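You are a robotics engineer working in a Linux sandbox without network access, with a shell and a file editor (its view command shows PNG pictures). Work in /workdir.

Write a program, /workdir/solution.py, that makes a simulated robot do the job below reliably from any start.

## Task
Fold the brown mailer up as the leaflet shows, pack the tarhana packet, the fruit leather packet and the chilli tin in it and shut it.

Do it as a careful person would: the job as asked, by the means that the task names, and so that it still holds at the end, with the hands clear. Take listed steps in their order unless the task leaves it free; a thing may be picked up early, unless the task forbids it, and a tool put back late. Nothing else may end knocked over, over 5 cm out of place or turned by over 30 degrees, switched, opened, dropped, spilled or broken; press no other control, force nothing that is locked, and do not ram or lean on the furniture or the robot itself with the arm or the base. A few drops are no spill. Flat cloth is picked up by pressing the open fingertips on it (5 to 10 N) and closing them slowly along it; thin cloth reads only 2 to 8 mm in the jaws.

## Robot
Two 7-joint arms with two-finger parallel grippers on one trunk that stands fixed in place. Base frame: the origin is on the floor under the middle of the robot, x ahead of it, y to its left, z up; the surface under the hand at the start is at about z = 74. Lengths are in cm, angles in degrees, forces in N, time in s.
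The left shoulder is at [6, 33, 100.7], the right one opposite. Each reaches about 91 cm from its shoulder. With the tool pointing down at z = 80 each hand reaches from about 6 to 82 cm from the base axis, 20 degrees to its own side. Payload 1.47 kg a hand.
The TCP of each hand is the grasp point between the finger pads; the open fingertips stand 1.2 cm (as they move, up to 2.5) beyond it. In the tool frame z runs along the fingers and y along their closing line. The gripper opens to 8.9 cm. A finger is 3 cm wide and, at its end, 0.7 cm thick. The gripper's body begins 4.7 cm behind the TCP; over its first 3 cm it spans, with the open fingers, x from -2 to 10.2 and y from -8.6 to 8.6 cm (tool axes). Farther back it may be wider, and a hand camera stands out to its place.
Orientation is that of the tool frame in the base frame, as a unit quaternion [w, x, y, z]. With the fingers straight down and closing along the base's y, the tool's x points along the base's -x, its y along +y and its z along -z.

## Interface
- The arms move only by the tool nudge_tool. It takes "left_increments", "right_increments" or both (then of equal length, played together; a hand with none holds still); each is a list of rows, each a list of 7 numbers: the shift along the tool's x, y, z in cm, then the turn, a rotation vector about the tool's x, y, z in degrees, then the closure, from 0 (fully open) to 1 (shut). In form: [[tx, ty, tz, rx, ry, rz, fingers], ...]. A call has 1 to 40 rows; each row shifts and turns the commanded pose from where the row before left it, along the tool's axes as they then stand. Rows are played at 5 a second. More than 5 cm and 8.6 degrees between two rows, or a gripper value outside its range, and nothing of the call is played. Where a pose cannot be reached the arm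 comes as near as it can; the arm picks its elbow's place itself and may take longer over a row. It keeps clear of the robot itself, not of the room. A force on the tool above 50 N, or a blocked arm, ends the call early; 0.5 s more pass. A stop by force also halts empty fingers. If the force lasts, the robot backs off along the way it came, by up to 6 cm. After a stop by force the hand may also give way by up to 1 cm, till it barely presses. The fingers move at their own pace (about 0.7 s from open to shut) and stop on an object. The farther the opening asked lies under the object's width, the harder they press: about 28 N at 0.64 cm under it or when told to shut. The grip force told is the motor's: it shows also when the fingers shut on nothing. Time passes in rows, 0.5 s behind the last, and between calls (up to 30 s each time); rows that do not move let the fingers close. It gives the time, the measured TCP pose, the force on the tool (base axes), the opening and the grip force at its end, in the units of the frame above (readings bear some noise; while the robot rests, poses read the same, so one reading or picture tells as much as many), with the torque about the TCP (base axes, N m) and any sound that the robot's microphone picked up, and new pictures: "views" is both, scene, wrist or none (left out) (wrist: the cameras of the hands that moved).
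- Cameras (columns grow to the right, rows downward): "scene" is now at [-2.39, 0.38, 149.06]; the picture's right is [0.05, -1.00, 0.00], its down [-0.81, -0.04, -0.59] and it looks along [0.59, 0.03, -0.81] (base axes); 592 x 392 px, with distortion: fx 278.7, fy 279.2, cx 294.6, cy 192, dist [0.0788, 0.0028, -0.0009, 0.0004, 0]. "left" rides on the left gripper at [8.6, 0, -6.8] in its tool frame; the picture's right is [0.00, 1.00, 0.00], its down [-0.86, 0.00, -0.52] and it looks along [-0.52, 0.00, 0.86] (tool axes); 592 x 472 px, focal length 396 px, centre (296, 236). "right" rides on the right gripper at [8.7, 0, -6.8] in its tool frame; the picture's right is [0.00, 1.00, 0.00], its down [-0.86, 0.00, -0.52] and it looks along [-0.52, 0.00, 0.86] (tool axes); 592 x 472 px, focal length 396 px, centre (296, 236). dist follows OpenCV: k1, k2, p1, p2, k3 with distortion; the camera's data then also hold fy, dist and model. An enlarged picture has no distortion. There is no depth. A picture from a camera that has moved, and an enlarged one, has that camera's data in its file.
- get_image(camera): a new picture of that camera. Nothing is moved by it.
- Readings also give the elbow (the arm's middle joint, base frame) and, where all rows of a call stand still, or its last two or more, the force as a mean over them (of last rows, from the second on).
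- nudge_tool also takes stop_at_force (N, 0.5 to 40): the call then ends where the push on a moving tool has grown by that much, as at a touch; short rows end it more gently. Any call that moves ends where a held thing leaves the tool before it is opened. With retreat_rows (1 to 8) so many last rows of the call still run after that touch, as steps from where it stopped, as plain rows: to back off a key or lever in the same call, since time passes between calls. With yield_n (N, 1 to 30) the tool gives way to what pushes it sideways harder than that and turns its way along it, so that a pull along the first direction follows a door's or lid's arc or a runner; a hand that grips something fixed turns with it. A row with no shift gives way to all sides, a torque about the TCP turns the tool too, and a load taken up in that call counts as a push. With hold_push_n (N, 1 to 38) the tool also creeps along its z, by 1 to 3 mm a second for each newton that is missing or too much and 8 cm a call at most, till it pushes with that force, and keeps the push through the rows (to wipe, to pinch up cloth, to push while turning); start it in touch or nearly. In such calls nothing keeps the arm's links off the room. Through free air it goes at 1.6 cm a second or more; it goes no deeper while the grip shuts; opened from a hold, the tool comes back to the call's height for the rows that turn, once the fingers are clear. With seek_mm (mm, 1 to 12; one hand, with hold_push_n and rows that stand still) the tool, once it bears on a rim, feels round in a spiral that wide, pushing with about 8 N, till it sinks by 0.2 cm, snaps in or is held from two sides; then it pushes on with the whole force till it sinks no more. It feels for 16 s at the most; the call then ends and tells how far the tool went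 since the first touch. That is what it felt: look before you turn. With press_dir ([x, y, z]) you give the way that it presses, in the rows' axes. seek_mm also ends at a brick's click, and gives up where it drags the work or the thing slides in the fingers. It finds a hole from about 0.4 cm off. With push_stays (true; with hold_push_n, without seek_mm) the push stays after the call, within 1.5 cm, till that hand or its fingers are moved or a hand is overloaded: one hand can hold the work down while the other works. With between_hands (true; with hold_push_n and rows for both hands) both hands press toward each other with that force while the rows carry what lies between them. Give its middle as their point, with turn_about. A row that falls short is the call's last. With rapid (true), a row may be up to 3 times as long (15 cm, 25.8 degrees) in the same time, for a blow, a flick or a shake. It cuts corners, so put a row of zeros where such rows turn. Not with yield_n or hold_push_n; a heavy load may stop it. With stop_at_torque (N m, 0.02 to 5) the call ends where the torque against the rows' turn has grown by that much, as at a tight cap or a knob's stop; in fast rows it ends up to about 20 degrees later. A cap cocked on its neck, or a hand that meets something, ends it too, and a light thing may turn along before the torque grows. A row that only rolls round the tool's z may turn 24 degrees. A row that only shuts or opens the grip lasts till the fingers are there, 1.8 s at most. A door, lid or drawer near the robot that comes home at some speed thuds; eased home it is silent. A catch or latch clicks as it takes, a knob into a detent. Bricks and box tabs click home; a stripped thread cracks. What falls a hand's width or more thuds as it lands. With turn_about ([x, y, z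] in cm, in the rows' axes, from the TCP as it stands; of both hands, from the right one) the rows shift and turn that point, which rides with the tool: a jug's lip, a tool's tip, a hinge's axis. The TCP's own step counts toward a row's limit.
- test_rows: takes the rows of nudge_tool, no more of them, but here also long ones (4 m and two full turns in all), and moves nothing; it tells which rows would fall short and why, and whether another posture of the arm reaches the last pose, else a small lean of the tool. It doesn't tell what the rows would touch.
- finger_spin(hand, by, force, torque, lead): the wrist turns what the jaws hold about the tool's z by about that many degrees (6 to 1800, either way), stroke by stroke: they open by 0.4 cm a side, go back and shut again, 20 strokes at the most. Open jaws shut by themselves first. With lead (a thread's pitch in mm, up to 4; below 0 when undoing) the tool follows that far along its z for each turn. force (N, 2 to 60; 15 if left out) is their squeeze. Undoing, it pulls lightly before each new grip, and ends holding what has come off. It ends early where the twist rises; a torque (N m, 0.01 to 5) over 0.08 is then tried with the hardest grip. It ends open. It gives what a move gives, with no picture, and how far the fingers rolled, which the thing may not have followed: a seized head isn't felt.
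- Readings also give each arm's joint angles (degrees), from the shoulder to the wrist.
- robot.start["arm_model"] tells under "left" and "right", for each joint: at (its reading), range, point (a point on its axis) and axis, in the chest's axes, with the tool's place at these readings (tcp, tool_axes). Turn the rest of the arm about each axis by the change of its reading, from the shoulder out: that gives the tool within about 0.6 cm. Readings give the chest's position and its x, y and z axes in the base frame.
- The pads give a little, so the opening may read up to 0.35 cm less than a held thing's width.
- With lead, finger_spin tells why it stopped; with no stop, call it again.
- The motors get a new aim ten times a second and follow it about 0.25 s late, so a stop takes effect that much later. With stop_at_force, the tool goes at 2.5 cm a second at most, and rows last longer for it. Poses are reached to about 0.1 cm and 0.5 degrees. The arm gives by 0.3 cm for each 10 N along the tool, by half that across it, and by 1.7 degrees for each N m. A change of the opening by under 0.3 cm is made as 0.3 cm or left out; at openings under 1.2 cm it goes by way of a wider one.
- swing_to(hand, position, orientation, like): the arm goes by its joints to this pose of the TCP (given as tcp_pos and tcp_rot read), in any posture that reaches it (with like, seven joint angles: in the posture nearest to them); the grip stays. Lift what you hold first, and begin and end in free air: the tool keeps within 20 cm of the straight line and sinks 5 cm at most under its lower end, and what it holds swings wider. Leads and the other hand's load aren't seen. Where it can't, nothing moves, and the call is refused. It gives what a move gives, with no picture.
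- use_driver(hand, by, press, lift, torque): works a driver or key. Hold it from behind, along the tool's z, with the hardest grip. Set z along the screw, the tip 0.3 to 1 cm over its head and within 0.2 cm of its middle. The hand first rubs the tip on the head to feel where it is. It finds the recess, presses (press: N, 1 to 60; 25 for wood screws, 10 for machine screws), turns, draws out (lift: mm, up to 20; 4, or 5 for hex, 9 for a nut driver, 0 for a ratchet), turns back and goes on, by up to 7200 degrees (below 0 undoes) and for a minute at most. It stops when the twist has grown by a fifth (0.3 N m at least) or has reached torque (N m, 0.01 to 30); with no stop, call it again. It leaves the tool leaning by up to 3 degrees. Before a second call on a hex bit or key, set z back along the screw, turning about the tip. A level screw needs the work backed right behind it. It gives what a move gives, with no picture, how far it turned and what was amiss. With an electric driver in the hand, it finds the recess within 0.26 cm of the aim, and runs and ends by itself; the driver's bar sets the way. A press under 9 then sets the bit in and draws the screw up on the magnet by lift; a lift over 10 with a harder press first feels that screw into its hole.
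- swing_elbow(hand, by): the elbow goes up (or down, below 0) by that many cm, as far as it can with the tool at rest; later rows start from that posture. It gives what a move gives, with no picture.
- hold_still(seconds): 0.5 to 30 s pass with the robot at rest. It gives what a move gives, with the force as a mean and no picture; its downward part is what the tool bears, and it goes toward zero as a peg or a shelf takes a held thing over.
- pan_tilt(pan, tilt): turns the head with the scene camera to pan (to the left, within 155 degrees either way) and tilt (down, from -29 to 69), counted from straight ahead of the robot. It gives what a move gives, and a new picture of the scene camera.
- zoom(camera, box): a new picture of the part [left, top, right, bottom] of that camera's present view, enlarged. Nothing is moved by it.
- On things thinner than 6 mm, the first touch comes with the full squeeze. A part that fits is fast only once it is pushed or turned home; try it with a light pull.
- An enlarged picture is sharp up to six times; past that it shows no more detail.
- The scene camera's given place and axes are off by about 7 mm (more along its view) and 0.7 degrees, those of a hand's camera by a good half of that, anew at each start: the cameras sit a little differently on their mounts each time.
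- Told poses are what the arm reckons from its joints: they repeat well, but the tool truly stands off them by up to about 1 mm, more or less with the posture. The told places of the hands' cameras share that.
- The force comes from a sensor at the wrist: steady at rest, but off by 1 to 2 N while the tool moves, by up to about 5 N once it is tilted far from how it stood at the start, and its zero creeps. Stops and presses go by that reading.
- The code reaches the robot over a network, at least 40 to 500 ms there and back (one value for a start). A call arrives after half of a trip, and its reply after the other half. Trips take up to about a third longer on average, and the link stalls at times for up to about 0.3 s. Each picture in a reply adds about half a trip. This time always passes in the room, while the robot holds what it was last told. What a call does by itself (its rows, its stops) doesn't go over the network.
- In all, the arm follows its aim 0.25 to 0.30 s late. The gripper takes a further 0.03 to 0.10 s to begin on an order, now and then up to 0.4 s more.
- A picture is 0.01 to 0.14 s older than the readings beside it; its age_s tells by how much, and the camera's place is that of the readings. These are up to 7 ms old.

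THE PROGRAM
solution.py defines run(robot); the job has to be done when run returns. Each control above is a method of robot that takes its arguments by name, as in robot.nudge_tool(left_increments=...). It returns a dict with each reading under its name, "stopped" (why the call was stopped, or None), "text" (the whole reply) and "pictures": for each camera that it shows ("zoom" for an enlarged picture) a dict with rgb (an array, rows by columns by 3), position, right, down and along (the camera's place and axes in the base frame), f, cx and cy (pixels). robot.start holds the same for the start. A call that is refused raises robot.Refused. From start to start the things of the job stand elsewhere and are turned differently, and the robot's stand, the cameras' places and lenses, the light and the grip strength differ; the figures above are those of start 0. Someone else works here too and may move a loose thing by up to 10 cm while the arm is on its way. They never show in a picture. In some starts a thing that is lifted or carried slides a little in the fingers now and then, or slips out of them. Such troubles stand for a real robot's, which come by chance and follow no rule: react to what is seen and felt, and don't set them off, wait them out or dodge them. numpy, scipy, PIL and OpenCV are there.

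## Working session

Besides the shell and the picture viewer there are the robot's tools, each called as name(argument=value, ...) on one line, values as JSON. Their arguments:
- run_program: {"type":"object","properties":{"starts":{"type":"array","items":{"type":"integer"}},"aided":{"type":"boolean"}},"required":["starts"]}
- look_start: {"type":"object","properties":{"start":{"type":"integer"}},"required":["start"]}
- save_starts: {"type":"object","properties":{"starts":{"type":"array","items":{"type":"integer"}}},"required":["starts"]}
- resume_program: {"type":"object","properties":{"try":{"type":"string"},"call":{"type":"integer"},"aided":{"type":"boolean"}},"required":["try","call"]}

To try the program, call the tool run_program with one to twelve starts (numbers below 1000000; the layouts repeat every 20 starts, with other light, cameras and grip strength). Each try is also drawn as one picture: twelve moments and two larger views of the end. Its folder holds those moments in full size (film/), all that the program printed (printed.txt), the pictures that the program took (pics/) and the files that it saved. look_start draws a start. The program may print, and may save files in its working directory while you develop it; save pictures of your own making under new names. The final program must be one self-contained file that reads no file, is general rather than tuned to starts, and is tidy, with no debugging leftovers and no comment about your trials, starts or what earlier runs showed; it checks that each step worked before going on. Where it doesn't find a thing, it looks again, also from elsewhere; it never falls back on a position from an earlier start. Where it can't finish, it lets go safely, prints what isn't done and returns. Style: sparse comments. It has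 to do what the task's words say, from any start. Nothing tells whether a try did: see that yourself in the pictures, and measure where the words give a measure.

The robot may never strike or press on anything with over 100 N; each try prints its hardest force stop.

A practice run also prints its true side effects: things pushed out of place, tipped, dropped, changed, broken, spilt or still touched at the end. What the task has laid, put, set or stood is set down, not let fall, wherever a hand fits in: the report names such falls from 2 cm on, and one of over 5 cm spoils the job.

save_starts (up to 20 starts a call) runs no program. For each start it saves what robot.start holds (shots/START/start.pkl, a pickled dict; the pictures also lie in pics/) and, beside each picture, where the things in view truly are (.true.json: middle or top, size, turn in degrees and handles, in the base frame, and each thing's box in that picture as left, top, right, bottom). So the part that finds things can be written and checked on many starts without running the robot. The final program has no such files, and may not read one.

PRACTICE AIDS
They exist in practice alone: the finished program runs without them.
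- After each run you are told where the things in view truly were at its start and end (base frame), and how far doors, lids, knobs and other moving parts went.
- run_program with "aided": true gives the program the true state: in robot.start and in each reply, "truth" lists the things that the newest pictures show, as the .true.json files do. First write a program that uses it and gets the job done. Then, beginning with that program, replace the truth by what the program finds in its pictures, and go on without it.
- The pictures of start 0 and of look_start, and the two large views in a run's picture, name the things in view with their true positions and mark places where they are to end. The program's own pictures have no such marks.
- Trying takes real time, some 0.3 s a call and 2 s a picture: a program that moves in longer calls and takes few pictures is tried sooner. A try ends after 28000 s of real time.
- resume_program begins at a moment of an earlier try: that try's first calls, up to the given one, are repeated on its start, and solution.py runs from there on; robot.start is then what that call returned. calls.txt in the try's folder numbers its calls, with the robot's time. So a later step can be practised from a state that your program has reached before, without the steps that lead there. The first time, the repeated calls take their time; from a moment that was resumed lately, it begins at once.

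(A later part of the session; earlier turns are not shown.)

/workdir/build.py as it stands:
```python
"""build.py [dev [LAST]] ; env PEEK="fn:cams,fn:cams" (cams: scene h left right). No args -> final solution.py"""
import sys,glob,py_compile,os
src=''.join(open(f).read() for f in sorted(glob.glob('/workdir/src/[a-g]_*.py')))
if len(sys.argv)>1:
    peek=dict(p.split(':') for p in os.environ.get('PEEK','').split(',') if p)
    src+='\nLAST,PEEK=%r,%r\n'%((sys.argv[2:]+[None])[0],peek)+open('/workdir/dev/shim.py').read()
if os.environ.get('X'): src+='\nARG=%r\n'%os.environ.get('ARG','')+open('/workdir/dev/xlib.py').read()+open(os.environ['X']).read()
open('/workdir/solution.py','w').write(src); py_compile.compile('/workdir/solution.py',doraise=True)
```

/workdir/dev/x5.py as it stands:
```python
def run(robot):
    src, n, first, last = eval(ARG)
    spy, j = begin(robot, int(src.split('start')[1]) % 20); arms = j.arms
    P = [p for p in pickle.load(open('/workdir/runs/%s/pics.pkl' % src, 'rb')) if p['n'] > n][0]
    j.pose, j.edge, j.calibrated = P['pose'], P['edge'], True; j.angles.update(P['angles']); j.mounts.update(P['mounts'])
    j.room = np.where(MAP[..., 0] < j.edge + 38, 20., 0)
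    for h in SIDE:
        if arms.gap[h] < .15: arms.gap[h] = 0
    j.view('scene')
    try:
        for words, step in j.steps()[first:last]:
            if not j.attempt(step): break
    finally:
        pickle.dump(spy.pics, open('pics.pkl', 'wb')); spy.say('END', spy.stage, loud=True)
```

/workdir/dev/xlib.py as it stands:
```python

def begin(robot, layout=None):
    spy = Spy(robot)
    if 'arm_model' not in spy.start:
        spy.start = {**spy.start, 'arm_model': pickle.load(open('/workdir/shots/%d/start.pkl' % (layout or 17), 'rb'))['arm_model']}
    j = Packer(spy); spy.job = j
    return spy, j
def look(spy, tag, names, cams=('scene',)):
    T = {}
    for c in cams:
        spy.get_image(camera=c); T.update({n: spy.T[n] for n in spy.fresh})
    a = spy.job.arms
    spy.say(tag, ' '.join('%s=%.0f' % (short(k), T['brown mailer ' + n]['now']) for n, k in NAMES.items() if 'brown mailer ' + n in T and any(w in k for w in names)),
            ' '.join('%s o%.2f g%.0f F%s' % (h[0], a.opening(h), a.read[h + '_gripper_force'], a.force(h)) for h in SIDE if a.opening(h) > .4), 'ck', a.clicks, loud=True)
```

```bash
cd /workdir && grep "squeeze\|heard\|==" runs/070_start338/log.txt | cut -c1-100
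```

```text
[32 549s] short squeeze 1.16
[39 564s]     fold_side/sq/squeeze r e [-0.1 -0.  -0. ] F [-0.9  3.   1.8] o 0.96 9.6 [  25   16    
[40 566s]     fold_side/sq/squeeze r e [-0.  -0.1 -0.1] F [-0.4  0.4 -0.5] o 2.96 0.0 [  24    7    
[42 570s] heard click, click fold_side/seat
[47 577s] == fold_side right True pose [ 46.4   0.1 -90.1] (B91 lid0) err [-0.  -0.  -0.1] lfe=84/88
[78 660s] short squeeze 1.16
[85 674s]     fold_side/sq/squeeze l e [-0.1  0.  -0.1] F [ 0.  -3.4  0.4] o 0.96 9.9 [  25   16    
[86 676s]     fold_side/sq/squeeze l e [-0.   0.1 -0. ] F [0.1 0.1 0.3] o 2.96 0.1 [  24    7    8  
[88 680s] heard click, click fold_side/seat
[93 687s] == fold_side left True pose [ 46.4  -0.1 -89.8] (B91 lid0) err [0.  0.1 0.2] lt=82/90 li=9
```

```bash
cd /workdir && python3 build.py && cp solution.py sol_v4.py && awk 'length>120' solution.py | wc -l && python3 build.py dev
```

```text
0
```

run_program(starts=[340,341,342,343,344,345,346,347,348,349,350,351])

```text
start 340: the program ran to its end; ended at 902 s after 451 calls; force stops 0; side effects: none; picture: runs/071_start340/film.png
truly, at the start (base frame, cm): brown mailer middle [53.0, 5.2, 74.1], turned -136.0 degrees; tarhana packet middle [58.4, 33.3, 75.4], turned -119.0 degrees; brown mailer inside top [53.3, 4.9, 74.3], turned -136.0 degrees; fruit leather packet middle [46.6, 35.0, 75.0], turned 70.0 degrees; chilli tin middle [54.5, -32.4, 75.5], turned 66.0 degrees; brown mailer right back ear middle [50.5, -9.3, 74.1], turned to 0.0 degrees (shut 90.0, open 0.0); brown mailer right wall top middle [42.0, -5.3, 74.1], turned to 0.0 degrees (shut 90.0, open 0.0); brown mailer right inner wall middle [39.8, -7.4, 74.1], turned to 0.0 degrees (shut 90.0, open 0.0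); brown mailer right outer wall middle [44.2, -3.2, 74.1], turned to 0.0 degrees (shut 90.0, open 0.0); brown mailer right lid wing middle [57.9, -14.8, 74.1], turned to 0.0 degrees (shut 90.0, open 0.0); brown mailer front wall middle [46.9, 11.6, 74.1], turned to 0.0 degrees (shut 90.0, open 0.0); brown mailer right front ear middle [38.5, 3.5, 74.1], turned to -0.0 degrees (shut 90.0, open 0.0); brown mailer back wall middle [59.1, -1.3, 74.1], turned to -0.0 degrees (shut 90.0, open 0.0); brown mailer left front ear middle [55.4, 19.6, 74.1], turned to -0.0 degrees (shut 90.0, open 0.0); brown mailer lid middle [65.2, -7.6, 74.1], turned to -0.0 degrees (shut 90.0, open 0.0); brown mailer left outer wall middle [61.8, 13.5, 74.1], turned to 0.0 degrees (shut 90.0, open 0.0)
truly, at the end (base frame, cm): brown mailer middle [43.8, 0.2, 74.1], turned -91.0 degrees; fruit leather packet middle [44.8, 2.5, 78.1], turned 179.0 degrees; brown mailer right wall top middle [43.7, -8.8, 79.7], turned to 87.9 degrees (shut 90.0, open 0.0); brown mailer right outer wall middle [43.7, -9.1, 76.9], turned to 89.5 degrees (shut 90.0, open 0.0); brown mailer right lid wing middle [43.7, -8.0, 77.4], turned to 90.8 degrees (shut 90.0, open 0.0); brown mailer right inner wall middle [43.7, -8.4, 77.0], turned to 91.3 degrees (shut 90.0, open 0.0); brown mailer right front ear middle [40.2, -8.8, 76.8], turned to 89.5 degrees (shut 90.0, open 0.0); brown mailer left wall top middle [44.0, 9.2, 79.7], turned to 90.1 degrees (shut 90.0, open 0.0); brown mailer lid middle [43.9, 0.2, 79.4], turned to 91.0 degrees (shut 90.0, open 0.0); brown mailer left outer wall middle [44.0, 9.6, 76.9], turned to 89.5 degrees (shut 90.0, open 0.0); brown mailer left front ear middle [40.5, 9.3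, 76.8], turned to 89.5 degrees (shut 90.0, open 0.0); brown mailer left lid wing middle [43.9, 8.4, 77.4], turned to 89.8 degrees (shut 90.0, open 0.0); brown mailer left inner wall middle [44.0, 8.8, 76.9], turned to 89.2 degrees (shut 90.0, open 0.0); brown mailer back wall middle [49.9, 0.1, 76.9], turned to 91.2 degrees (shut 90.0, open 0.0); brown mailer tuck flap middle [37.9, 0.3, 76.8], turned to 88.5 degrees (shut 90.0, open 0.0); brown mailer front wall middle [37.6, 0.3, 76.9], turned to 89.2 degrees (shut 90.0, open 0.0)
truly, parts that move: brown mailer right back ear turns from 90 (shut) to 0 (open) degrees: 0 at the start, -66.1 to 150 on the way, 89.5 at the end; brown mailer right wall top turns from 90 (shut) to 0 (open) degrees: 0 at the start, 0 to 98.9 on the way, 87.9 at the end; brown mailer right inner wall turns from 90 (shut) to 0 (open) degrees: 0 at the start, 0 to 108.4 on the way, 91.3 at the end; brown mailer right outer wall turns from 90 (shut) to 0 (open) degrees: 0 at the start, 0 to 90.5 on the way, 89.5 at the end; brown mailer right lid wing turns from 90 (shut) to 0 (open) degrees: 0 at the start, 0 to 155.8 on the way, 90.8 at the end; brown mailer front wall turns from 90 (shut) to 0 (open) degrees: 0 at the start, 0 to 140 on the way, 89.2 at the end; brown mailer right front ear turns from 90 (shut) to 0 (open) degrees: -0 at the start, -11.1 to 147.1 on the way, 89.5 at the end; brown mailer back wall turns from 90 (shut) to 0 (open) degrees: -0 at the start, -0 to 158.5 on the way, 91.2 at the end
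[451 902s] END close_lid

start 341: the program ran to its end; ended at 1051 s after 542 calls; force stops 0; side effects: none; picture: runs/071_start341/film.png
truly, at the start (base frame, cm): brown mailer middle [55.8, 4.8, 74.1], turned 165.0 degrees; tarhana packet middle [40.4, 22.8, 75.4], turned -77.0 degrees; brown mailer inside top [55.7, 4.4, 74.3], turned 165.0 degrees; fruit leather packet middle [73.9, 23.1, 75.0], turned 92.0 degrees; chilli tin middle [51.3, -44.1, 75.5], turned -65.0 degrees; brown mailer tuck flap middle [49.0, -20.3, 74.1], turned to -0.0 degrees (shut 90.0, open 0.0); brown mailer right lid wing middle [41.3, -9.7, 74.1], turned to 0.0 degrees (shut 90.0, open 0.0); brown mailer lid middle [51.2, -12.2, 74.1], turned to -0.0 degrees (shut 90.0, open 0.0); brown mailer right front ear middle [46.8, 16.3, 74.1], turned to -0.0 degrees (shut 90.0, open 0.0); brown mailer right back ear middle [42.2, -0.6, 74.1], turned to 0.0 degrees (shut 90.0, open 0.0); brown mailer back wall middle [53.5, -3.8, 74.1], turned to -0.0 degrees (shut 90.0, open 0.0); brown mailer right inner wall middle [38.2, 9.6, 74.1], turned to 0.0 degrees (shut 90.0, open 0.0); brown mailer right wall top middle [41.2, 8.8, 74.1], turned to 0.0 degrees (shut 90.0, open 0.0); brown mailer left lid wing middle [61.0, -15.1, 74.1], turned to 0.0 degrees (shut 90.0, open 0.0); brown mailer right outer wall middle [44.1, 8.0, 74.1], turned to 0.0 degrees (shut 90.0, open 0.0); brown mailer front wall middle [58.2, 13.3, 74.1], turned to 0.0 degrees (shut 90.0, open 0.0)
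truly, at the end (base frame, cm): brown mailer middle [43.1, 0.0, 74.1], turned -94.0 degrees; fruit leather packet middle [43.7, 2.3, 78.1], turned -4.0 degrees; brown mailer right wall top middle [42.4, -9.0, 79.7], turned to 84.8 degrees (shut 90.0, open 0.0); brown mailer right outer wall middle [42.4, -9.4, 76.9], turned to 89.5 degrees (shut 90.0, open 0.0); brown mailer right lid wing middle [42.4, -8.1, 77.4], turned to 92.5 degrees (shut 90.0, open 0.0); brown mailer right inner wall middle [42.5, -8.7, 77.0], turned to 94.4 degrees (shut 90.0, open 0.0); brown mailer right front ear middle [39.0, -8.8, 76.8], turned to 89.5 degrees (shut 90.0, open 0.0); brown mailer left wall top middle [43.7, 9.0, 79.7], turned to 88.4 degrees (shut 90.0, open 0.0); brown mailer lid middle [43.1, -0.1, 79.4], turned to 90.9 degrees (shut 90.0, open 0.0); brown mailer left front ear middle [40.2, 9.2, 76.8], turned to 89.5 degrees (shut 90.0, open 0.0); brown mailer left outer wall middle [43.7, 9.3, 76.9], turned to 89.5 degrees (shut 90.0, open 0.0); brown mailer left lid wing middle [43.6, 8.1, 77.4], turned to 90.8 degrees (shut 90.0, open 0.0); brown mailer left inner wall middle [43.7, 8.6, 77.0], turned to 90.9 degrees (shut 90.0, open 0.0); brown mailer back wall middle [49.1, -0.5, 76.9], turned to 91.3 degrees (shut 90.0, open 0.0); brown mailer tuck flap middle [37.2, 0.4, 76.8], turned to 88.6 degrees (shut 90.0, open 0.0); brown mailer front wall middle [36.9, 0.4, 76.9], turned to 89.2 degrees (shut 90.0, open 0.0)
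truly, parts that move: brown mailer tuck flap turns from 90 (shut) to 0 (open) degrees: -0 at the start, -0.6 to 107.8 on the way, 88.6 at the end; brown mailer right lid wing turns from 90 (shut) to 0 (open) degrees: 0 at the start, 0 to 158.5 on the way, 92.5 at the end; brown mailer lid turns from 90 (shut) to 0 (open) degrees: -0 at the start, -36.8 to 90.9 on the way, 90.9 at the end; brown mailer right front ear turns from 90 (shut) to 0 (open) degrees: -0 at the start, -9.9 to 147.6 on the way, 89.5 at the end; brown mailer right back ear turns from 90 (shut) to 0 (open) degrees: 0 at the start, -66.6 to 146.5 on the way, 89.5 at the end; brown mailer back wall turns from 90 (shut) to 0 (open) degrees: -0 at the start, -0 to 158.6 on the way, 91.3 at the end; brown mailer right inner wall turns from 90 (shut) to 0 (open) degrees: 0 at the start, 0 to 110.1 on the way, 94.4 at the end; brown mailer right wall top turns from 90 (shut) to 0 (open) degrees: 0 at the start, -0.1 to 99 on the way, 84.8 at the end
[158 286s] FAILED raise_back Stuck('the card is not between the fingers') check_pinch:1070
[180 324s] FAILED raise_back Stuck('the card is not between the fingers') check_pinch:1070
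[375 752s] FAILED pack chilli tin Stuck('the chilli tin slipped out of the fingers') fetch:1403/check_load:864
[542 1050s] END close_lid

start 342: the program ran to its end; ended at 921 s after 452 calls; force stops 0; side effects: none; picture: runs/071_start342/film.png
truly, at the start (base frame, cm): brown mailer middle [56.3, -5.8, 74.1], turned -62.0 degrees; tarhana packet middle [49.9, 18.6, 75.4], turned -145.0 degrees; brown mailer inside top [56.7, -5.6, 74.3], turned -62.0 degrees; fruit leather packet middle [61.9, 20.9, 75.0], turned -110.0 degrees; chilli tin middle [56.2, -39.5, 75.5], turned 143.0 degrees; brown mailer left inner wall middle [47.7, 10.3, 74.1], turned to 0.0 degrees (shut 90.0, open 0.0); brown mailer left wall top middle [49.2, 7.6, 74.1], turned to 0.0 degrees (shut 90.0, open 0.0); brown mailer left outer wall middle [50.6, 4.9, 74.1], turned to 0.0 degrees (shut 90.0, open 0.0); brown mailer left front ear middle [43.1, 0.4, 74.1], turned to -0.0 degrees (shut 90.0, open 0.0); brown mailer left back ear middle [58.5, 8.7, 74.1], turned to 0.0 degrees (shut 90.0, open 0.0); brown mailer right front ear middle [54.1, -20.3, 74.1], turned to -0.0 degrees (shut 90.0, open 0.0); brown mailer front wall middle [48.5, -10.0, 74.1], turned to 0.0 degrees (shut 90.0, open 0.0); brown mailer left lid wing middle [67.2, 11.6, 74.1], turned to 0.0 degrees (shut 90.0, open 0.0); brown mailer right outer wall middle [62.0, -16.5, 74.1], turned to 0.0 degrees (shut 90.0, open 0.0); brown mailer right wall top middle [63.5, -19.2, 74.1], turned to 0.0 degrees (shut 90.0, open 0.0); brown mailer back wall middle [64.2, -1.6, 74.1], turned to -0.0 degrees (shut 90.0, open 0.0)
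truly, at the end (base frame, cm): brown mailer middle [45.6, -0.3, 74.1], turned -95.0 degrees; fruit leather packet middle [46.6, 1.9, 78.1], turned -5.0 degrees; brown mailer right wall top middle [44.7, -9.3, 79.7], turned to 89.2 degrees (shut 90.0, open 0.0); brown mailer right outer wall middle [44.7, -9.6, 76.9], turned to 89.5 degrees (shut 90.0, open 0.0); brown mailer right lid wing middle [44.8, -8.4, 77.4], turned to 92.0 degrees (shut 90.0, open 0.0); brown mailer right inner wall middle [44.8, -8.9, 77.0], turned to 90.1 degrees (shut 90.0, open 0.0); brown mailer right front ear middle [41.3, -8.9, 76.8], turned to 89.5 degrees (shut 90.0, open 0.0); brown mailer left wall top middle [46.4, 8.7, 79.7], turned to 90.0 degrees (shut 90.0, open 0.0); brown mailer lid middle [45.6, -0.3, 79.4], turned to 91.0 degrees (shut 90.0, open 0.0); brown mailer left front ear middle [42.9, 9.0, 76.8], turned to 89.5 degrees (shut 90.0, open 0.0); brown mailer left outer wall middle [46.4, 9.0, 76.9], turned to 89.5 degrees (shut 90.0, open 0.0); brown mailer left lid wing middle [46.3, 7.8, 77.4], turned to 91.6 degrees (shut 90.0, open 0.0); brown mailer left inner wall middle [46.4, 8.3, 76.9], turned to 89.2 degrees (shut 90.0, open 0.0); brown mailer back wall middle [51.6, -0.8, 76.9], turned to 91.2 degrees (shut 90.0, open 0.0); brown mailer tuck flap middle [39.7, 0.2, 76.8], turned to 88.6 degrees (shut 90.0, open 0.0); brown mailer front wall middle [39.4, 0.3, 76.9], turned to 89.2 degrees (shut 90.0, open 0.0)
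truly, parts that move: brown mailer left inner wall turns from 90 (shut) to 0 (open) degrees: 0 at the start, 0 to 107.9 on the way, 89.2 at the end; brown mailer left wall top turns from 90 (shut) to 0 (open) degrees: 0 at the start, 0 to 98.6 on the way, 90 at the end; brown mailer left outer wall turns from 90 (shut) to 0 (open) degrees: 0 at the start, -0.1 to 90.4 on the way, 89.5 at the end; brown mailer left front ear turns from 90 (shut) to 0 (open) degrees: -0 at the start, -9.7 to 144.2 on the way, 89.5 at the end; brown mailer left back ear turns from 90 (shut) to 0 (open) degrees: 0 at the start, -65.9 to 146.2 on the way, 89.5 at the end; brown mailer right front ear turns from 90 (shut) to 0 (open) degrees: -0 at the start, -9.7 to 152.4 on the way, 89.5 at the end; brown mailer front wall turns from 90 (shut) to 0 (open) degrees: 0 at the start, 0 to 139.3 on the way, 89.2 at the end; brown mailer left lid wing turns from 90 (shut) to 0 (open) degrees: 0 at the start, 0 to 157.3 on the way, 91.6 at the end
[452 920s] END close_lid

start 343: the program ran to its end; ended at 917 s after 435 calls; force stops 0; side effects: none; picture: runs/071_start343/film.png
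truly, at the start (base frame, cm): brown mailer middle [43.7, 10.5, 74.1], turned -91.0 degrees; tarhana packet middle [72.2, 21.3, 75.4], turned -19.0 degrees; brown mailer inside top [44.1, 10.5, 74.3], turned -91.0 degrees; fruit leather packet middle [65.0, 40.7, 75.0], turned 21.0 degrees; chilli tin middle [40.7, -18.9, 75.5], turned 109.0 degrees; brown mailer right wall top middle [43.5, -4.6, 74.1], turned to 0.0 degrees (shut 90.0, open 0.0); brown mailer right outer wall middle [43.6, -1.6, 74.1], turned to 0.0 degrees (shut 90.0, open 0.0); brown mailer right inner wall middle [43.5, -7.7, 74.1], turned to 0.0 degrees (shut 90.0, open 0.0); brown mailer right back ear middle [52.3, -1.3, 74.1], turned to 0.0 degrees (shut 90.0, open 0.0); brown mailer right front ear middle [34.8, -1.1, 74.1], turned to -0.0 degrees (shut 90.0, open 0.0); brown mailer back wall middle [52.6, 10.5, 74.1], turned to -0.0 degrees (shut 90.0, open 0.0); brown mailer right lid wing middle [61.4, 0.1, 74.1], turned to 0.0 degrees (shut 90.0, open 0.0); brown mailer left inner wall middle [43.9, 28.8, 74.1], turned to 0.0 degrees (shut 90.0, open 0.0); brown mailer front wall middle [34.8, 10.6, 74.1], turned to 0.0 degrees (shut 90.0, open 0.0); brown mailer left wall top middle [43.9, 25.7, 74.1], turned to 0.0 degrees (shut 90.0, open 0.0); brown mailer left outer wall middle [43.8, 22.6, 74.1], turned to 0.0 degrees (shut 90.0, open 0.0)
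truly, at the end (base frame, cm): brown mailer middle [43.7, 0.8, 74.1], turned -91.0 degrees; fruit leather packet middle [44.7, 3.1, 78.1], turned 179.0 degrees; brown mailer right wall top middle [43.6, -8.2, 79.7], turned to 88.0 degrees (shut 90.0, open 0.0); brown mailer right outer wall middle [43.6, -8.6, 76.9], turned to 89.5 degrees (shut 90.0, open 0.0); brown mailer right lid wing middle [43.6, -7.3, 77.4], turned to 92.2 degrees (shut 90.0, open 0.0); brown mailer right inner wall middle [43.6, -7.8, 77.0], turned to 91.2 degrees (shut 90.0, open 0.0); brown mailer right front ear middle [40.2, -8.2, 76.8], turned to 89.5 degrees (shut 90.0, open 0.0); brown mailer left wall top middle [43.8, 9.8, 79.6], turned to 90.8 degrees (shut 90.0, open 0.0); brown mailer left outer wall middle [43.8, 10.1, 76.9], turned to 89.5 degrees (shut 90.0, open 0.0); brown mailer left front ear middle [40.4, 9.8, 76.8], turned to 89.5 degrees (shut 90.0, open 0.0); brown mailer lid middle [43.8, 0.8, 79.4], turned to 90.9 degrees (shut 90.0, open 0.0); brown mailer left lid wing middle [43.8, 9.0, 77.4], turned to 90.5 degrees (shut 90.0, open 0.0); brown mailer left inner wall middle [43.8, 9.4, 76.9], turned to 88.5 degrees (shut 90.0, open 0.0); brown mailer back wall middle [49.8, 0.7, 76.9], turned to 91.3 degrees (shut 90.0, open 0.0); brown mailer tuck flap middle [37.8, 0.9, 76.8], turned to 88.6 degrees (shut 90.0, open 0.0); brown mailer front wall middle [37.5, 0.9, 76.9], turned to 89.2 degrees (shut 90.0, open 0.0)
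truly, parts that move: brown mailer right wall top turns from 90 (shut) to 0 (open) degrees: 0 at the start, 0 to 98.8 on the way, 88 at the end; brown mailer right outer wall turns from 90 (shut) to 0 (open) degrees: 0 at the start, 0 to 90.5 on the way, 89.5 at the end; brown mailer right inner wall turns from 90 (shut) to 0 (open) degrees: 0 at the start, 0 to 107.9 on the way, 91.2 at the end; brown mailer right back ear turns from 90 (shut) to 0 (open) degrees: 0 at the start, -65.1 to 143.7 on the way, 89.5 at the end; brown mailer right front ear turns from 90 (shut) to 0 (open) degrees: -0 at the start, -7.4 to 154.7 on the way, 89.5 at the end; brown mailer back wall turns from 90 (shut) to 0 (open) degrees: -0 at the start, -0 to 158.2 on the way, 91.3 at the end; brown mailer right lid wing turns from 90 (shut) to 0 (open) degrees: 0 at the start, 0 to 158 on the way, 92.2 at the end; brown mailer left inner wall turns from 90 (shut) to 0 (open) degrees: 0 at the start, -0.1 to 108.5 on the way, 88.5 at the end
[435 916s] END close_lid

start 344: the program ran to its end; ended at 1121 s after 478 calls; force stops 0; side effects: none; picture: runs/071_start344/film.png
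truly, at the start (base frame, cm): brown mailer middle [57.4, 4.9, 74.1], turned 171.0 degrees; tarhana packet middle [51.7, 36.6, 75.4], turned -52.0 degrees; brown mailer inside top [57.4, 4.5, 74.3], turned 171.0 degrees; fruit leather packet middle [80.2, 19.6, 75.0], turned 71.0 degrees; chilli tin middle [67.1, -29.4, 75.5], turned -154.0 degrees; brown mailer right lid wing middle [44.6, -11.1, 74.1], turned to 0.0 degrees (shut 90.0, open 0.0); brown mailer lid middle [54.7, -12.5, 74.1], turned to -0.0 degrees (shut 90.0, open 0.0); brown mailer right front ear middle [47.2, 15.4, 74.1], turned to -0.0 degrees (shut 90.0, open 0.0); brown mailer right back ear middle [44.5, -2.0, 74.1], turned to 0.0 degrees (shut 90.0, open 0.0); brown mailer front wall middle [58.8, 13.7, 74.1], turned to 0.0 degrees (shut 90.0, open 0.0); brown mailer tuck flap middle [53.4, -20.8, 74.1], turned to -0.0 degrees (shut 90.0, open 0.0); brown mailer back wall middle [56.1, -3.9, 74.1], turned to -0.0 degrees (shut 90.0, open 0.0); brown mailer right outer wall middle [45.5, 6.8, 74.1], turned to 0.0 degrees (shut 90.0, open 0.0); brown mailer left lid wing middle [64.8, -14.2, 74.1], turned to 0.0 degrees (shut 90.0, open 0.0); brown mailer right wall top middle [42.4, 7.2, 74.1], turned to 0.0 degrees (shut 90.0, open 0.0); brown mailer left front ear middle [70.3, 11.8, 74.1], turned to -0.0 degrees (shut 90.0, open 0.0)
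truly, at the end (base frame, cm): brown mailer middle [45.3, -0.1, 74.1], turned -89.0 degrees; fruit leather packet middle [46.0, 2.3, 78.1], turned -180.0 degrees; brown mailer right wall top middle [45.4, -9.1, 79.7], turned to 85.3 degrees (shut 90.0, open 0.0); brown mailer right outer wall middle [45.4, -9.4, 76.9], turned to 89.5 degrees (shut 90.0, open 0.0); brown mailer right lid wing middle [45.3, -8.2, 77.4], turned to 92.4 degrees (shut 90.0, open 0.0); brown mailer right inner wall middle [45.4, -8.7, 77.0], turned to 93.9 degrees (shut 90.0, open 0.0); brown mailer right front ear middle [41.9, -9.1, 76.8], turned to 89.5 degrees (shut 90.0, open 0.0); brown mailer left wall top middle [45.2, 9.0, 79.7], turned to 87.3 degrees (shut 90.0, open 0.0); brown mailer lid middle [45.3, -0.1, 79.4], turned to 91.1 degrees (shut 90.0, open 0.0); brown mailer left outer wall middle [45.2, 9.3, 76.9], turned to 89.5 degrees (shut 90.0, open 0.0); brown mailer left front ear middle [41.8, 8.9, 76.8], turned to 89.5 degrees (shut 90.0, open 0.0); brown mailer left lid wing middle [45.2, 8.1, 77.4], turned to 91.3 degrees (shut 90.0, open 0.0); brown mailer left inner wall middle [45.2, 8.6, 77.0], turned to 92.0 degrees (shut 90.0, open 0.0); brown mailer back wall middle [51.4, 0.0, 76.9], turned to 91.1 degrees (shut 90.0, open 0.0); brown mailer tuck flap middle [39.4, -0.1, 76.8], turned to 88.5 degrees (shut 90.0, open 0.0); brown mailer front wall middle [39.1, -0.1, 76.9], turned to 89.3 degrees (shut 90.0, open 0.0)
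truly, parts that move: brown mailer right lid wing turns from 90 (shut) to 0 (open) degrees: 0 at the start, 0 to 157.7 on the way, 92.4 at the end; brown mailer lid turns from 90 (shut) to 0 (open) degrees: -0 at the start, -37.4 to 91.1 on the way, 91.1 at the end; brown mailer right front ear turns from 90 (shut) to 0 (open) degrees: -0 at the start, -7.4 to 152.5 on the way, 89.5 at the end; brown mailer right back ear turns from 90 (shut) to 0 (open) degrees: 0 at the start, -68.7 to 143.5 on the way, 89.5 at the end; brown mailer front wall turns from 90 (shut) to 0 (open) degrees: 0 at the start, 0 to 138.2 on the way, 89.3 at the end; brown mailer tuck flap turns from 90 (shut) to 0 (open) degrees: -0 at the start, -1.3 to 107.9 on the way, 88.5 at the end; brown mailer back wall turns from 90 (shut) to 0 (open) degrees: -0 at the start, -0 to 159.2 on the way, 91.1 at the end; brown mailer right outer wall turns from 90 (shut) to 0 (open) degrees: 0 at the start, 0 to 90.4 on the way, 89.5 at the end
[478 1119s] END close_lid

start 345: the program ran to its end; ended at 1030 s after 490 calls; force stops 0; side effects: none; picture: runs/071_start345/film.png
truly, at the start (base frame, cm): brown mailer middle [55.4, 12.1, 74.1], turned 161.0 degrees; tarhana packet middle [66.3, 29.1, 75.4], turned -170.0 degrees; brown mailer inside top [55.3, 11.7, 74.3], turned 161.0 degrees; fruit leather packet middle [52.9, 33.0, 75.0], turned 127.0 degrees; chilli tin middle [55.4, -36.2, 75.5], turned -146.0 degrees; brown mailer lid middle [49.5, -4.6, 74.1], turned to -0.0 degrees (shut 90.0, open 0.0); brown mailer tuck flap middle [46.8, -12.5, 74.1], turned to -0.0 degrees (shut 90.0, open 0.0); brown mailer left lid wing middle [59.1, -8.1, 74.1], turned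 to 0.0 degrees (shut 90.0, open 0.0); brown mailer right lid wing middle [39.8, -1.4, 74.1], turned to 0.0 degrees (shut 90.0, open 0.0); brown mailer back wall middle [52.4, 3.6, 74.1], turned to -0.0 degrees (shut 90.0, open 0.0); brown mailer right wall top middle [41.1, 17.1, 74.1], turned to 0.0 degrees (shut 90.0, open 0.0); brown mailer right inner wall middle [38.2, 18.1, 74.1], turned to 0.0 degrees (shut 90.0, open 0.0); brown mailer right outer wall middle [44.0, 16.1, 74.1], turned to -0.0 degrees (shut 90.0, open 0.0); brown mailer right front ear middle [47.3, 24.2, 74.1], turned to -0.0 degrees (shut 90.0, open 0.0); brown mailer left back ear middle [63.5, -0.1, 74.1], turned to 0.0 degrees (shut 90.0, open 0.0); brown mailer right back ear middle [41.4, 7.7, 74.1], turned to 0.0 degrees (shut 90.0, open 0.0)
truly, at the end (base frame, cm): brown mailer middle [46.7, 0.3, 74.1], turned -91.0 degrees; fruit leather packet middle [47.5, 2.6, 78.1], turned -1.0 degrees; brown mailer right wall top middle [46.5, -8.7, 79.7], turned to 87.7 degrees (shut 90.0, open 0.0); brown mailer right outer wall middle [46.5, -9.0, 76.9], turned to 89.5 degrees (shut 90.0, open 0.0); brown mailer right lid wing middle [46.5, -7.8, 77.4], turned to 91.6 degrees (shut 90.0, open 0.0); brown mailer right inner wall middle [46.6, -8.3, 77.0], turned to 91.6 degrees (shut 90.0, open 0.0); brown mailer right front ear middle [43.1, -8.6, 76.8], turned to 89.5 degrees (shut 90.0, open 0.0); brown mailer left wall top middle [46.9, 9.4, 79.7], turned to 89.9 degrees (shut 90.0, open 0.0); brown mailer lid middle [46.8, 0.3, 79.4], turned to 90.9 degrees (shut 90.0, open 0.0); brown mailer left outer wall middle [46.9, 9.7, 76.9], turned to 89.5 degrees (shut 90.0, open 0.0);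 brown mailer left front ear middle [43.4, 9.4, 76.8], turned to 89.5 degrees (shut 90.0, open 0.0); brown mailer left lid wing middle [46.8, 8.5, 77.4], turned to 90.8 degrees (shut 90.0, open 0.0); brown mailer left inner wall middle [46.9, 9.0, 76.9], turned to 89.3 degrees (shut 90.0, open 0.0); brown mailer back wall middle [52.8, 0.2, 76.9], turned to 91.3 degrees (shut 90.0, open 0.0); brown mailer tuck flap middle [40.8, 0.5, 76.8], turned to 88.7 degrees (shut 90.0, open 0.0); brown mailer front wall middle [40.5, 0.5, 76.9], turned to 89.1 degrees (shut 90.0, open 0.0)
truly, parts that move: brown mailer lid turns from 90 (shut) to 0 (open) degrees: -0 at the start, -37.6 to 90.9 on the way, 90.9 at the end; brown mailer tuck flap turns from 90 (shut) to 0 (open) degrees: -0 at the start, -0.6 to 108.6 on the way, 88.7 at the end; brown mailer left lid wing turns from 90 (shut) to 0 (open) degrees: 0 at the start, 0 to 155.4 on the way, 90.8 at the end; brown mailer right lid wing turns from 90 (shut) to 0 (open) degrees: 0 at the start, 0 to 158.2 on the way, 91.6 at the end; brown mailer back wall turns from 90 (shut) to 0 (open) degrees: -0 at the start, -0.1 to 158.4 on the way, 91.3 at the end; brown mailer right wall top turns from 90 (shut) to 0 (open) degrees: 0 at the start, 0 to 99.1 on the way, 87.7 at the end; brown mailer right inner wall turns from 90 (shut) to 0 (open) degrees: 0 at the start, 0 to 109.2 on the way, 91.6 at the end; brown mailer right outer wall turns from 90 (shut) to 0 (open) degrees: -0 at the start, -0 to 90.5 on the way, 89.5 at the end
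[490 1029s] END close_lid

start 346: the program ran to its end; ended at 983 s after 451 calls; force stops 0; side effects: none; picture: runs/071_start346/film.png
truly, at the start (base frame, cm): brown mailer middle [49.6, 2.1, 74.1], turned -106.0 degrees; tarhana packet middle [49.9, 43.1, 75.4], turned 4.0 degrees; brown mailer inside top [50.0, 2.0, 74.3], turned -106.0 degrees; fruit leather packet middle [59.8, 35.4, 75.0], turned -165.0 degrees; chilli tin middle [54.5, -29.2, 75.5], turned -11.0 degrees; brown mailer left front ear middle [44.3, 15.8, 74.1], turned to -0.0 degrees (shut 90.0, open 0.0); brown mailer right front ear middle [38.0, -6.8, 74.1], turned to -0.0 degrees (shut 90.0, open 0.0); brown mailer right outer wall middle [46.3, -9.5, 74.1], turned to 0.0 degrees (shut 90.0, open 0.0); brown mailer right wall top middle [45.5, -12.5, 74.1], turned to 0.0 degrees (shut 90.0, open 0.0); brown mailer right inner wall middle [44.7, -15.4, 74.1], turned to 0.0 degrees (shut 90.0, open 0.0); brown mailer left inner wall middle [54.5, 19.7, 74.1], turned to 0.0 degrees (shut 90.0, open 0.0); brown mailer left wall top middle [53.6, 16.8, 74.1], turned to 0.0 degrees (shut 90.0, open 0.0); brown mailer front wall middle [41.0, 4.5, 74.1], turned to 0.0 degrees (shut 90.0, open 0.0); brown mailer left outer wall middle [52.8, 13.8, 74.1], turned to 0.0 degrees (shut 90.0, open 0.0); brown mailer right back ear middle [54.9, -11.5, 74.1], turned to 0.0 degrees (shut 90.0, open 0.0); brown mailer back wall middle [58.2, -0.2, 74.1], turned to -0.0 degrees (shut 90.0, open 0.0)
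truly, at the end (base frame, cm): brown mailer middle [46.3, 0.1, 74.1], turned -90.0 degrees; fruit leather packet middle [47.2, 2.5, 78.1], turned 0.0 degrees; brown mailer right wall top middle [46.2, -9.0, 79.7], turned to 87.7 degrees (shut 90.0, open 0.0); brown mailer right outer wall middle [46.2, -9.3, 76.9], turned to 89.5 degrees (shut 90.0, open 0.0); brown mailer right lid wing middle [46.2, -8.1, 77.4], turned to 92.4 degrees (shut 90.0, open 0.0); brown mailer right inner wall middle [46.2, -8.6, 77.0], turned to 91.6 degrees (shut 90.0, open 0.0); brown mailer right front ear middle [42.7, -8.9, 76.8], turned to 89.5 degrees (shut 90.0, open 0.0); brown mailer left wall top middle [46.3, 9.1, 79.7], turned to 88.8 degrees (shut 90.0, open 0.0); brown mailer lid middle [46.3, 0.1, 79.4], turned to 91.0 degrees (shut 90.0, open 0.0); brown mailer left outer wall middle [46.3, 9.4, 76.9], turned to 89.5 degrees (shut 90.0, open 0.0); brown mailer left front ear middle [42.9, 9.1, 76.8], turned to 89.5 degrees (shut 90.0, open 0.0); brown mailer left lid wing middle [46.3, 8.2, 77.4], turned to 91.3 degrees (shut 90.0, open 0.0); brown mailer left inner wall middle [46.3, 8.7, 77.0], turned to 90.5 degrees (shut 90.0, open 0.0); brown mailer back wall middle [52.4, 0.0, 76.9], turned to 91.2 degrees (shut 90.0, open 0.0); brown mailer tuck flap middle [40.4, 0.1, 76.8], turned to 88.6 degrees (shut 90.0, open 0.0); brown mailer front wall middle [40.1, 0.1, 76.9], turned to 89.2 degrees (shut 90.0, open 0.0)
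truly, parts that move: brown mailer left front ear turns from 90 (shut) to 0 (open) degrees: -0 at the start, -7.7 to 144.4 on the way, 89.5 at the end; brown mailer right front ear turns from 90 (shut) to 0 (open) degrees: -0 at the start, -7.7 to 151.7 on the way, 89.5 at the end; brown mailer right outer wall turns from 90 (shut) to 0 (open) degrees: 0 at the start, 0 to 90.5 on the way, 89.5 at the end; brown mailer right wall top turns from 90 (shut) to 0 (open) degrees: 0 at the start, 0 to 99 on the way, 87.7 at the end; brown mailer right inner wall turns from 90 (shut) to 0 (open) degrees: 0 at the start, 0 to 108.4 on the way, 91.6 at the end; brown mailer left inner wall turns from 90 (shut) to 0 (open) degrees: 0 at the start, 0 to 109.5 on the way, 90.5 at the end; brown mailer left wall top turns from 90 (shut) to 0 (open) degrees: 0 at the start, 0 to 98.3 on the way, 88.8 at the end; brown mailer front wall turns from 90 (shut) to 0 (open) degrees: 0 at the start, 0 to 138.3 on the way, 89.2 at the end
[451 982s] END close_lid

start 347: the program ran to its end; ended at 958 s after 483 calls; force stops 0; side effects: none; picture: runs/071_start347/film.png
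truly, at the start (base frame, cm): brown mailer middle [65.5, 9.0, 74.1], turned 30.0 degrees; tarhana packet middle [45.3, 45.0, 75.4], turned 83.0 degrees; brown mailer inside top [65.3, 9.4, 74.3], turned 30.0 degrees; fruit leather packet middle [74.9, 36.5, 75.0], turned 79.0 degrees; chilli tin middle [52.6, -13.7, 75.5], turned -124.0 degrees; brown mailer left inner wall middle [49.6, 0.0, 74.1], turned to 0.0 degrees (shut 90.0, open 0.0); brown mailer left wall top middle [52.3, 1.5, 74.1], turned to 0.0 degrees (shut 90.0, open 0.0); brown mailer left outer wall middle [54.9, 3.0, 74.1], turned to 0.0 degrees (shut 90.0, open 0.0); brown mailer left front ear middle [59.6, -4.4, 74.1], turned to -0.0 degrees (shut 90.0, open 0.0); brown mailer left back ear middle [51.0, 10.9, 74.1], turned to 0.0 degrees (shut 90.0, open 0.0); brown mailer left lid wing middle [47.8, 19.5, 74.1], turned to 0.0 degrees (shut 90.0, open 0.0); brown mailer front wall middle [69.8, 1.3, 74.1], turned to 0.0 degrees (shut 90.0, open 0.0); brown mailer back wall middle [61.1, 16.8, 74.1], turned to -0.0 degrees (shut 90.0, open 0.0); brown mailer tuck flap middle [52.6, 31.6, 74.1], turned to -0.0 degrees (shut 90.0, open 0.0); brown mailer lid middle [56.8, 24.4, 74.1], turned to 0.0 degrees (shut 90.0, open 0.0); brown mailer right lid wing middle [65.6, 29.5, 74.1], turned to 0.0 degrees (shut 90.0, open 0.0)
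truly, at the end (base frame, cm): brown mailer middle [45.5, 0.1, 74.1], turned -92.0 degrees; fruit leather packet middle [46.1, 2.3, 78.1], turned 178.0 degrees; brown mailer right wall top middle [45.2, -8.9, 79.7], turned to 85.9 degrees (shut 90.0, open 0.0); brown mailer right outer wall middle [45.2, -9.2, 76.9], turned to 89.5 degrees (shut 90.0, open 0.0); brown mailer right lid wing middle [45.2, -8.0, 77.4], turned to 92.7 degrees (shut 90.0, open 0.0); brown mailer right inner wall middle [45.2, -8.5, 77.0], turned to 93.3 degrees (shut 90.0, open 0.0); brown mailer right front ear middle [41.7, -8.8, 76.8], turned to 89.5 degrees (shut 90.0, open 0.0); brown mailer left wall top middle [45.8, 9.1, 79.7], turned to 89.5 degrees (shut 90.0, open 0.0); brown mailer lid middle [45.6, 0.1, 79.4], turned to 91.0 degrees (shut 90.0, open 0.0); brown mailer left front ear middle [42.4, 9.2, 76.8], turned to 89.5 degrees (shut 90.0, open 0.0); brown mailer left outer wall middle [45.8, 9.5, 76.9], turned to 89.5 degrees (shut 90.0, open 0.0); brown mailer left lid wing middle [45.8, 8.3, 77.4], turned to 90.9 degrees (shut 90.0, open 0.0); brown mailer left inner wall middle [45.8, 8.7, 77.0], turned to 89.7 degrees (shut 90.0, open 0.0); brown mailer back wall middle [51.6, -0.1, 76.9], turned to 91.2 degrees (shut 90.0, open 0.0); brown mailer tuck flap middle [39.6, 0.3, 76.8], turned to 88.5 degrees (shut 90.0, open 0.0); brown mailer front wall middle [39.3, 0.3, 76.9], turned to 89.2 degrees (shut 90.0, open 0.0)
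truly, parts that move: brown mailer left inner wall turns from 90 (shut) to 0 (open) degrees: 0 at the start, 0 to 109.4 on the way, 89.7 at the end; brown mailer left wall top turns from 90 (shut) to 0 (open) degrees: 0 at the start, 0 to 99.1 on the way, 89.5 at the end; brown mailer left outer wall turns from 90 (shut) to 0 (open) degrees: 0 at the start, -0.1 to 90.5 on the way, 89.5 at the end; brown mailer left front ear turns from 90 (shut) to 0 (open) degrees: -0 at the start, -6.3 to 155.1 on the way, 89.5 at the end; brown mailer left back ear turns from 90 (shut) to 0 (open) degrees: 0 at the start, -67.5 to 137.9 on the way, 89.5 at the end; brown mailer left lid wing turns from 90 (shut) to 0 (open) degrees: 0 at the start, 0 to 156 on the way, 90.9 at the end; brown mailer front wall turns from 90 (shut) to 0 (open) degrees: 0 at the start, 0 to 137.6 on the way, 89.2 at the end; brown mailer back wall turns from 90 (shut) to 0 (open) degrees: -0 at the start, -0 to 159 on the way, 91.2 at the end
[483 957s] END close_lid

start 348: the program ran to its end; ended at 922 s after 481 calls; force stops 0; side effects: none; picture: runs/071_start348/film.png
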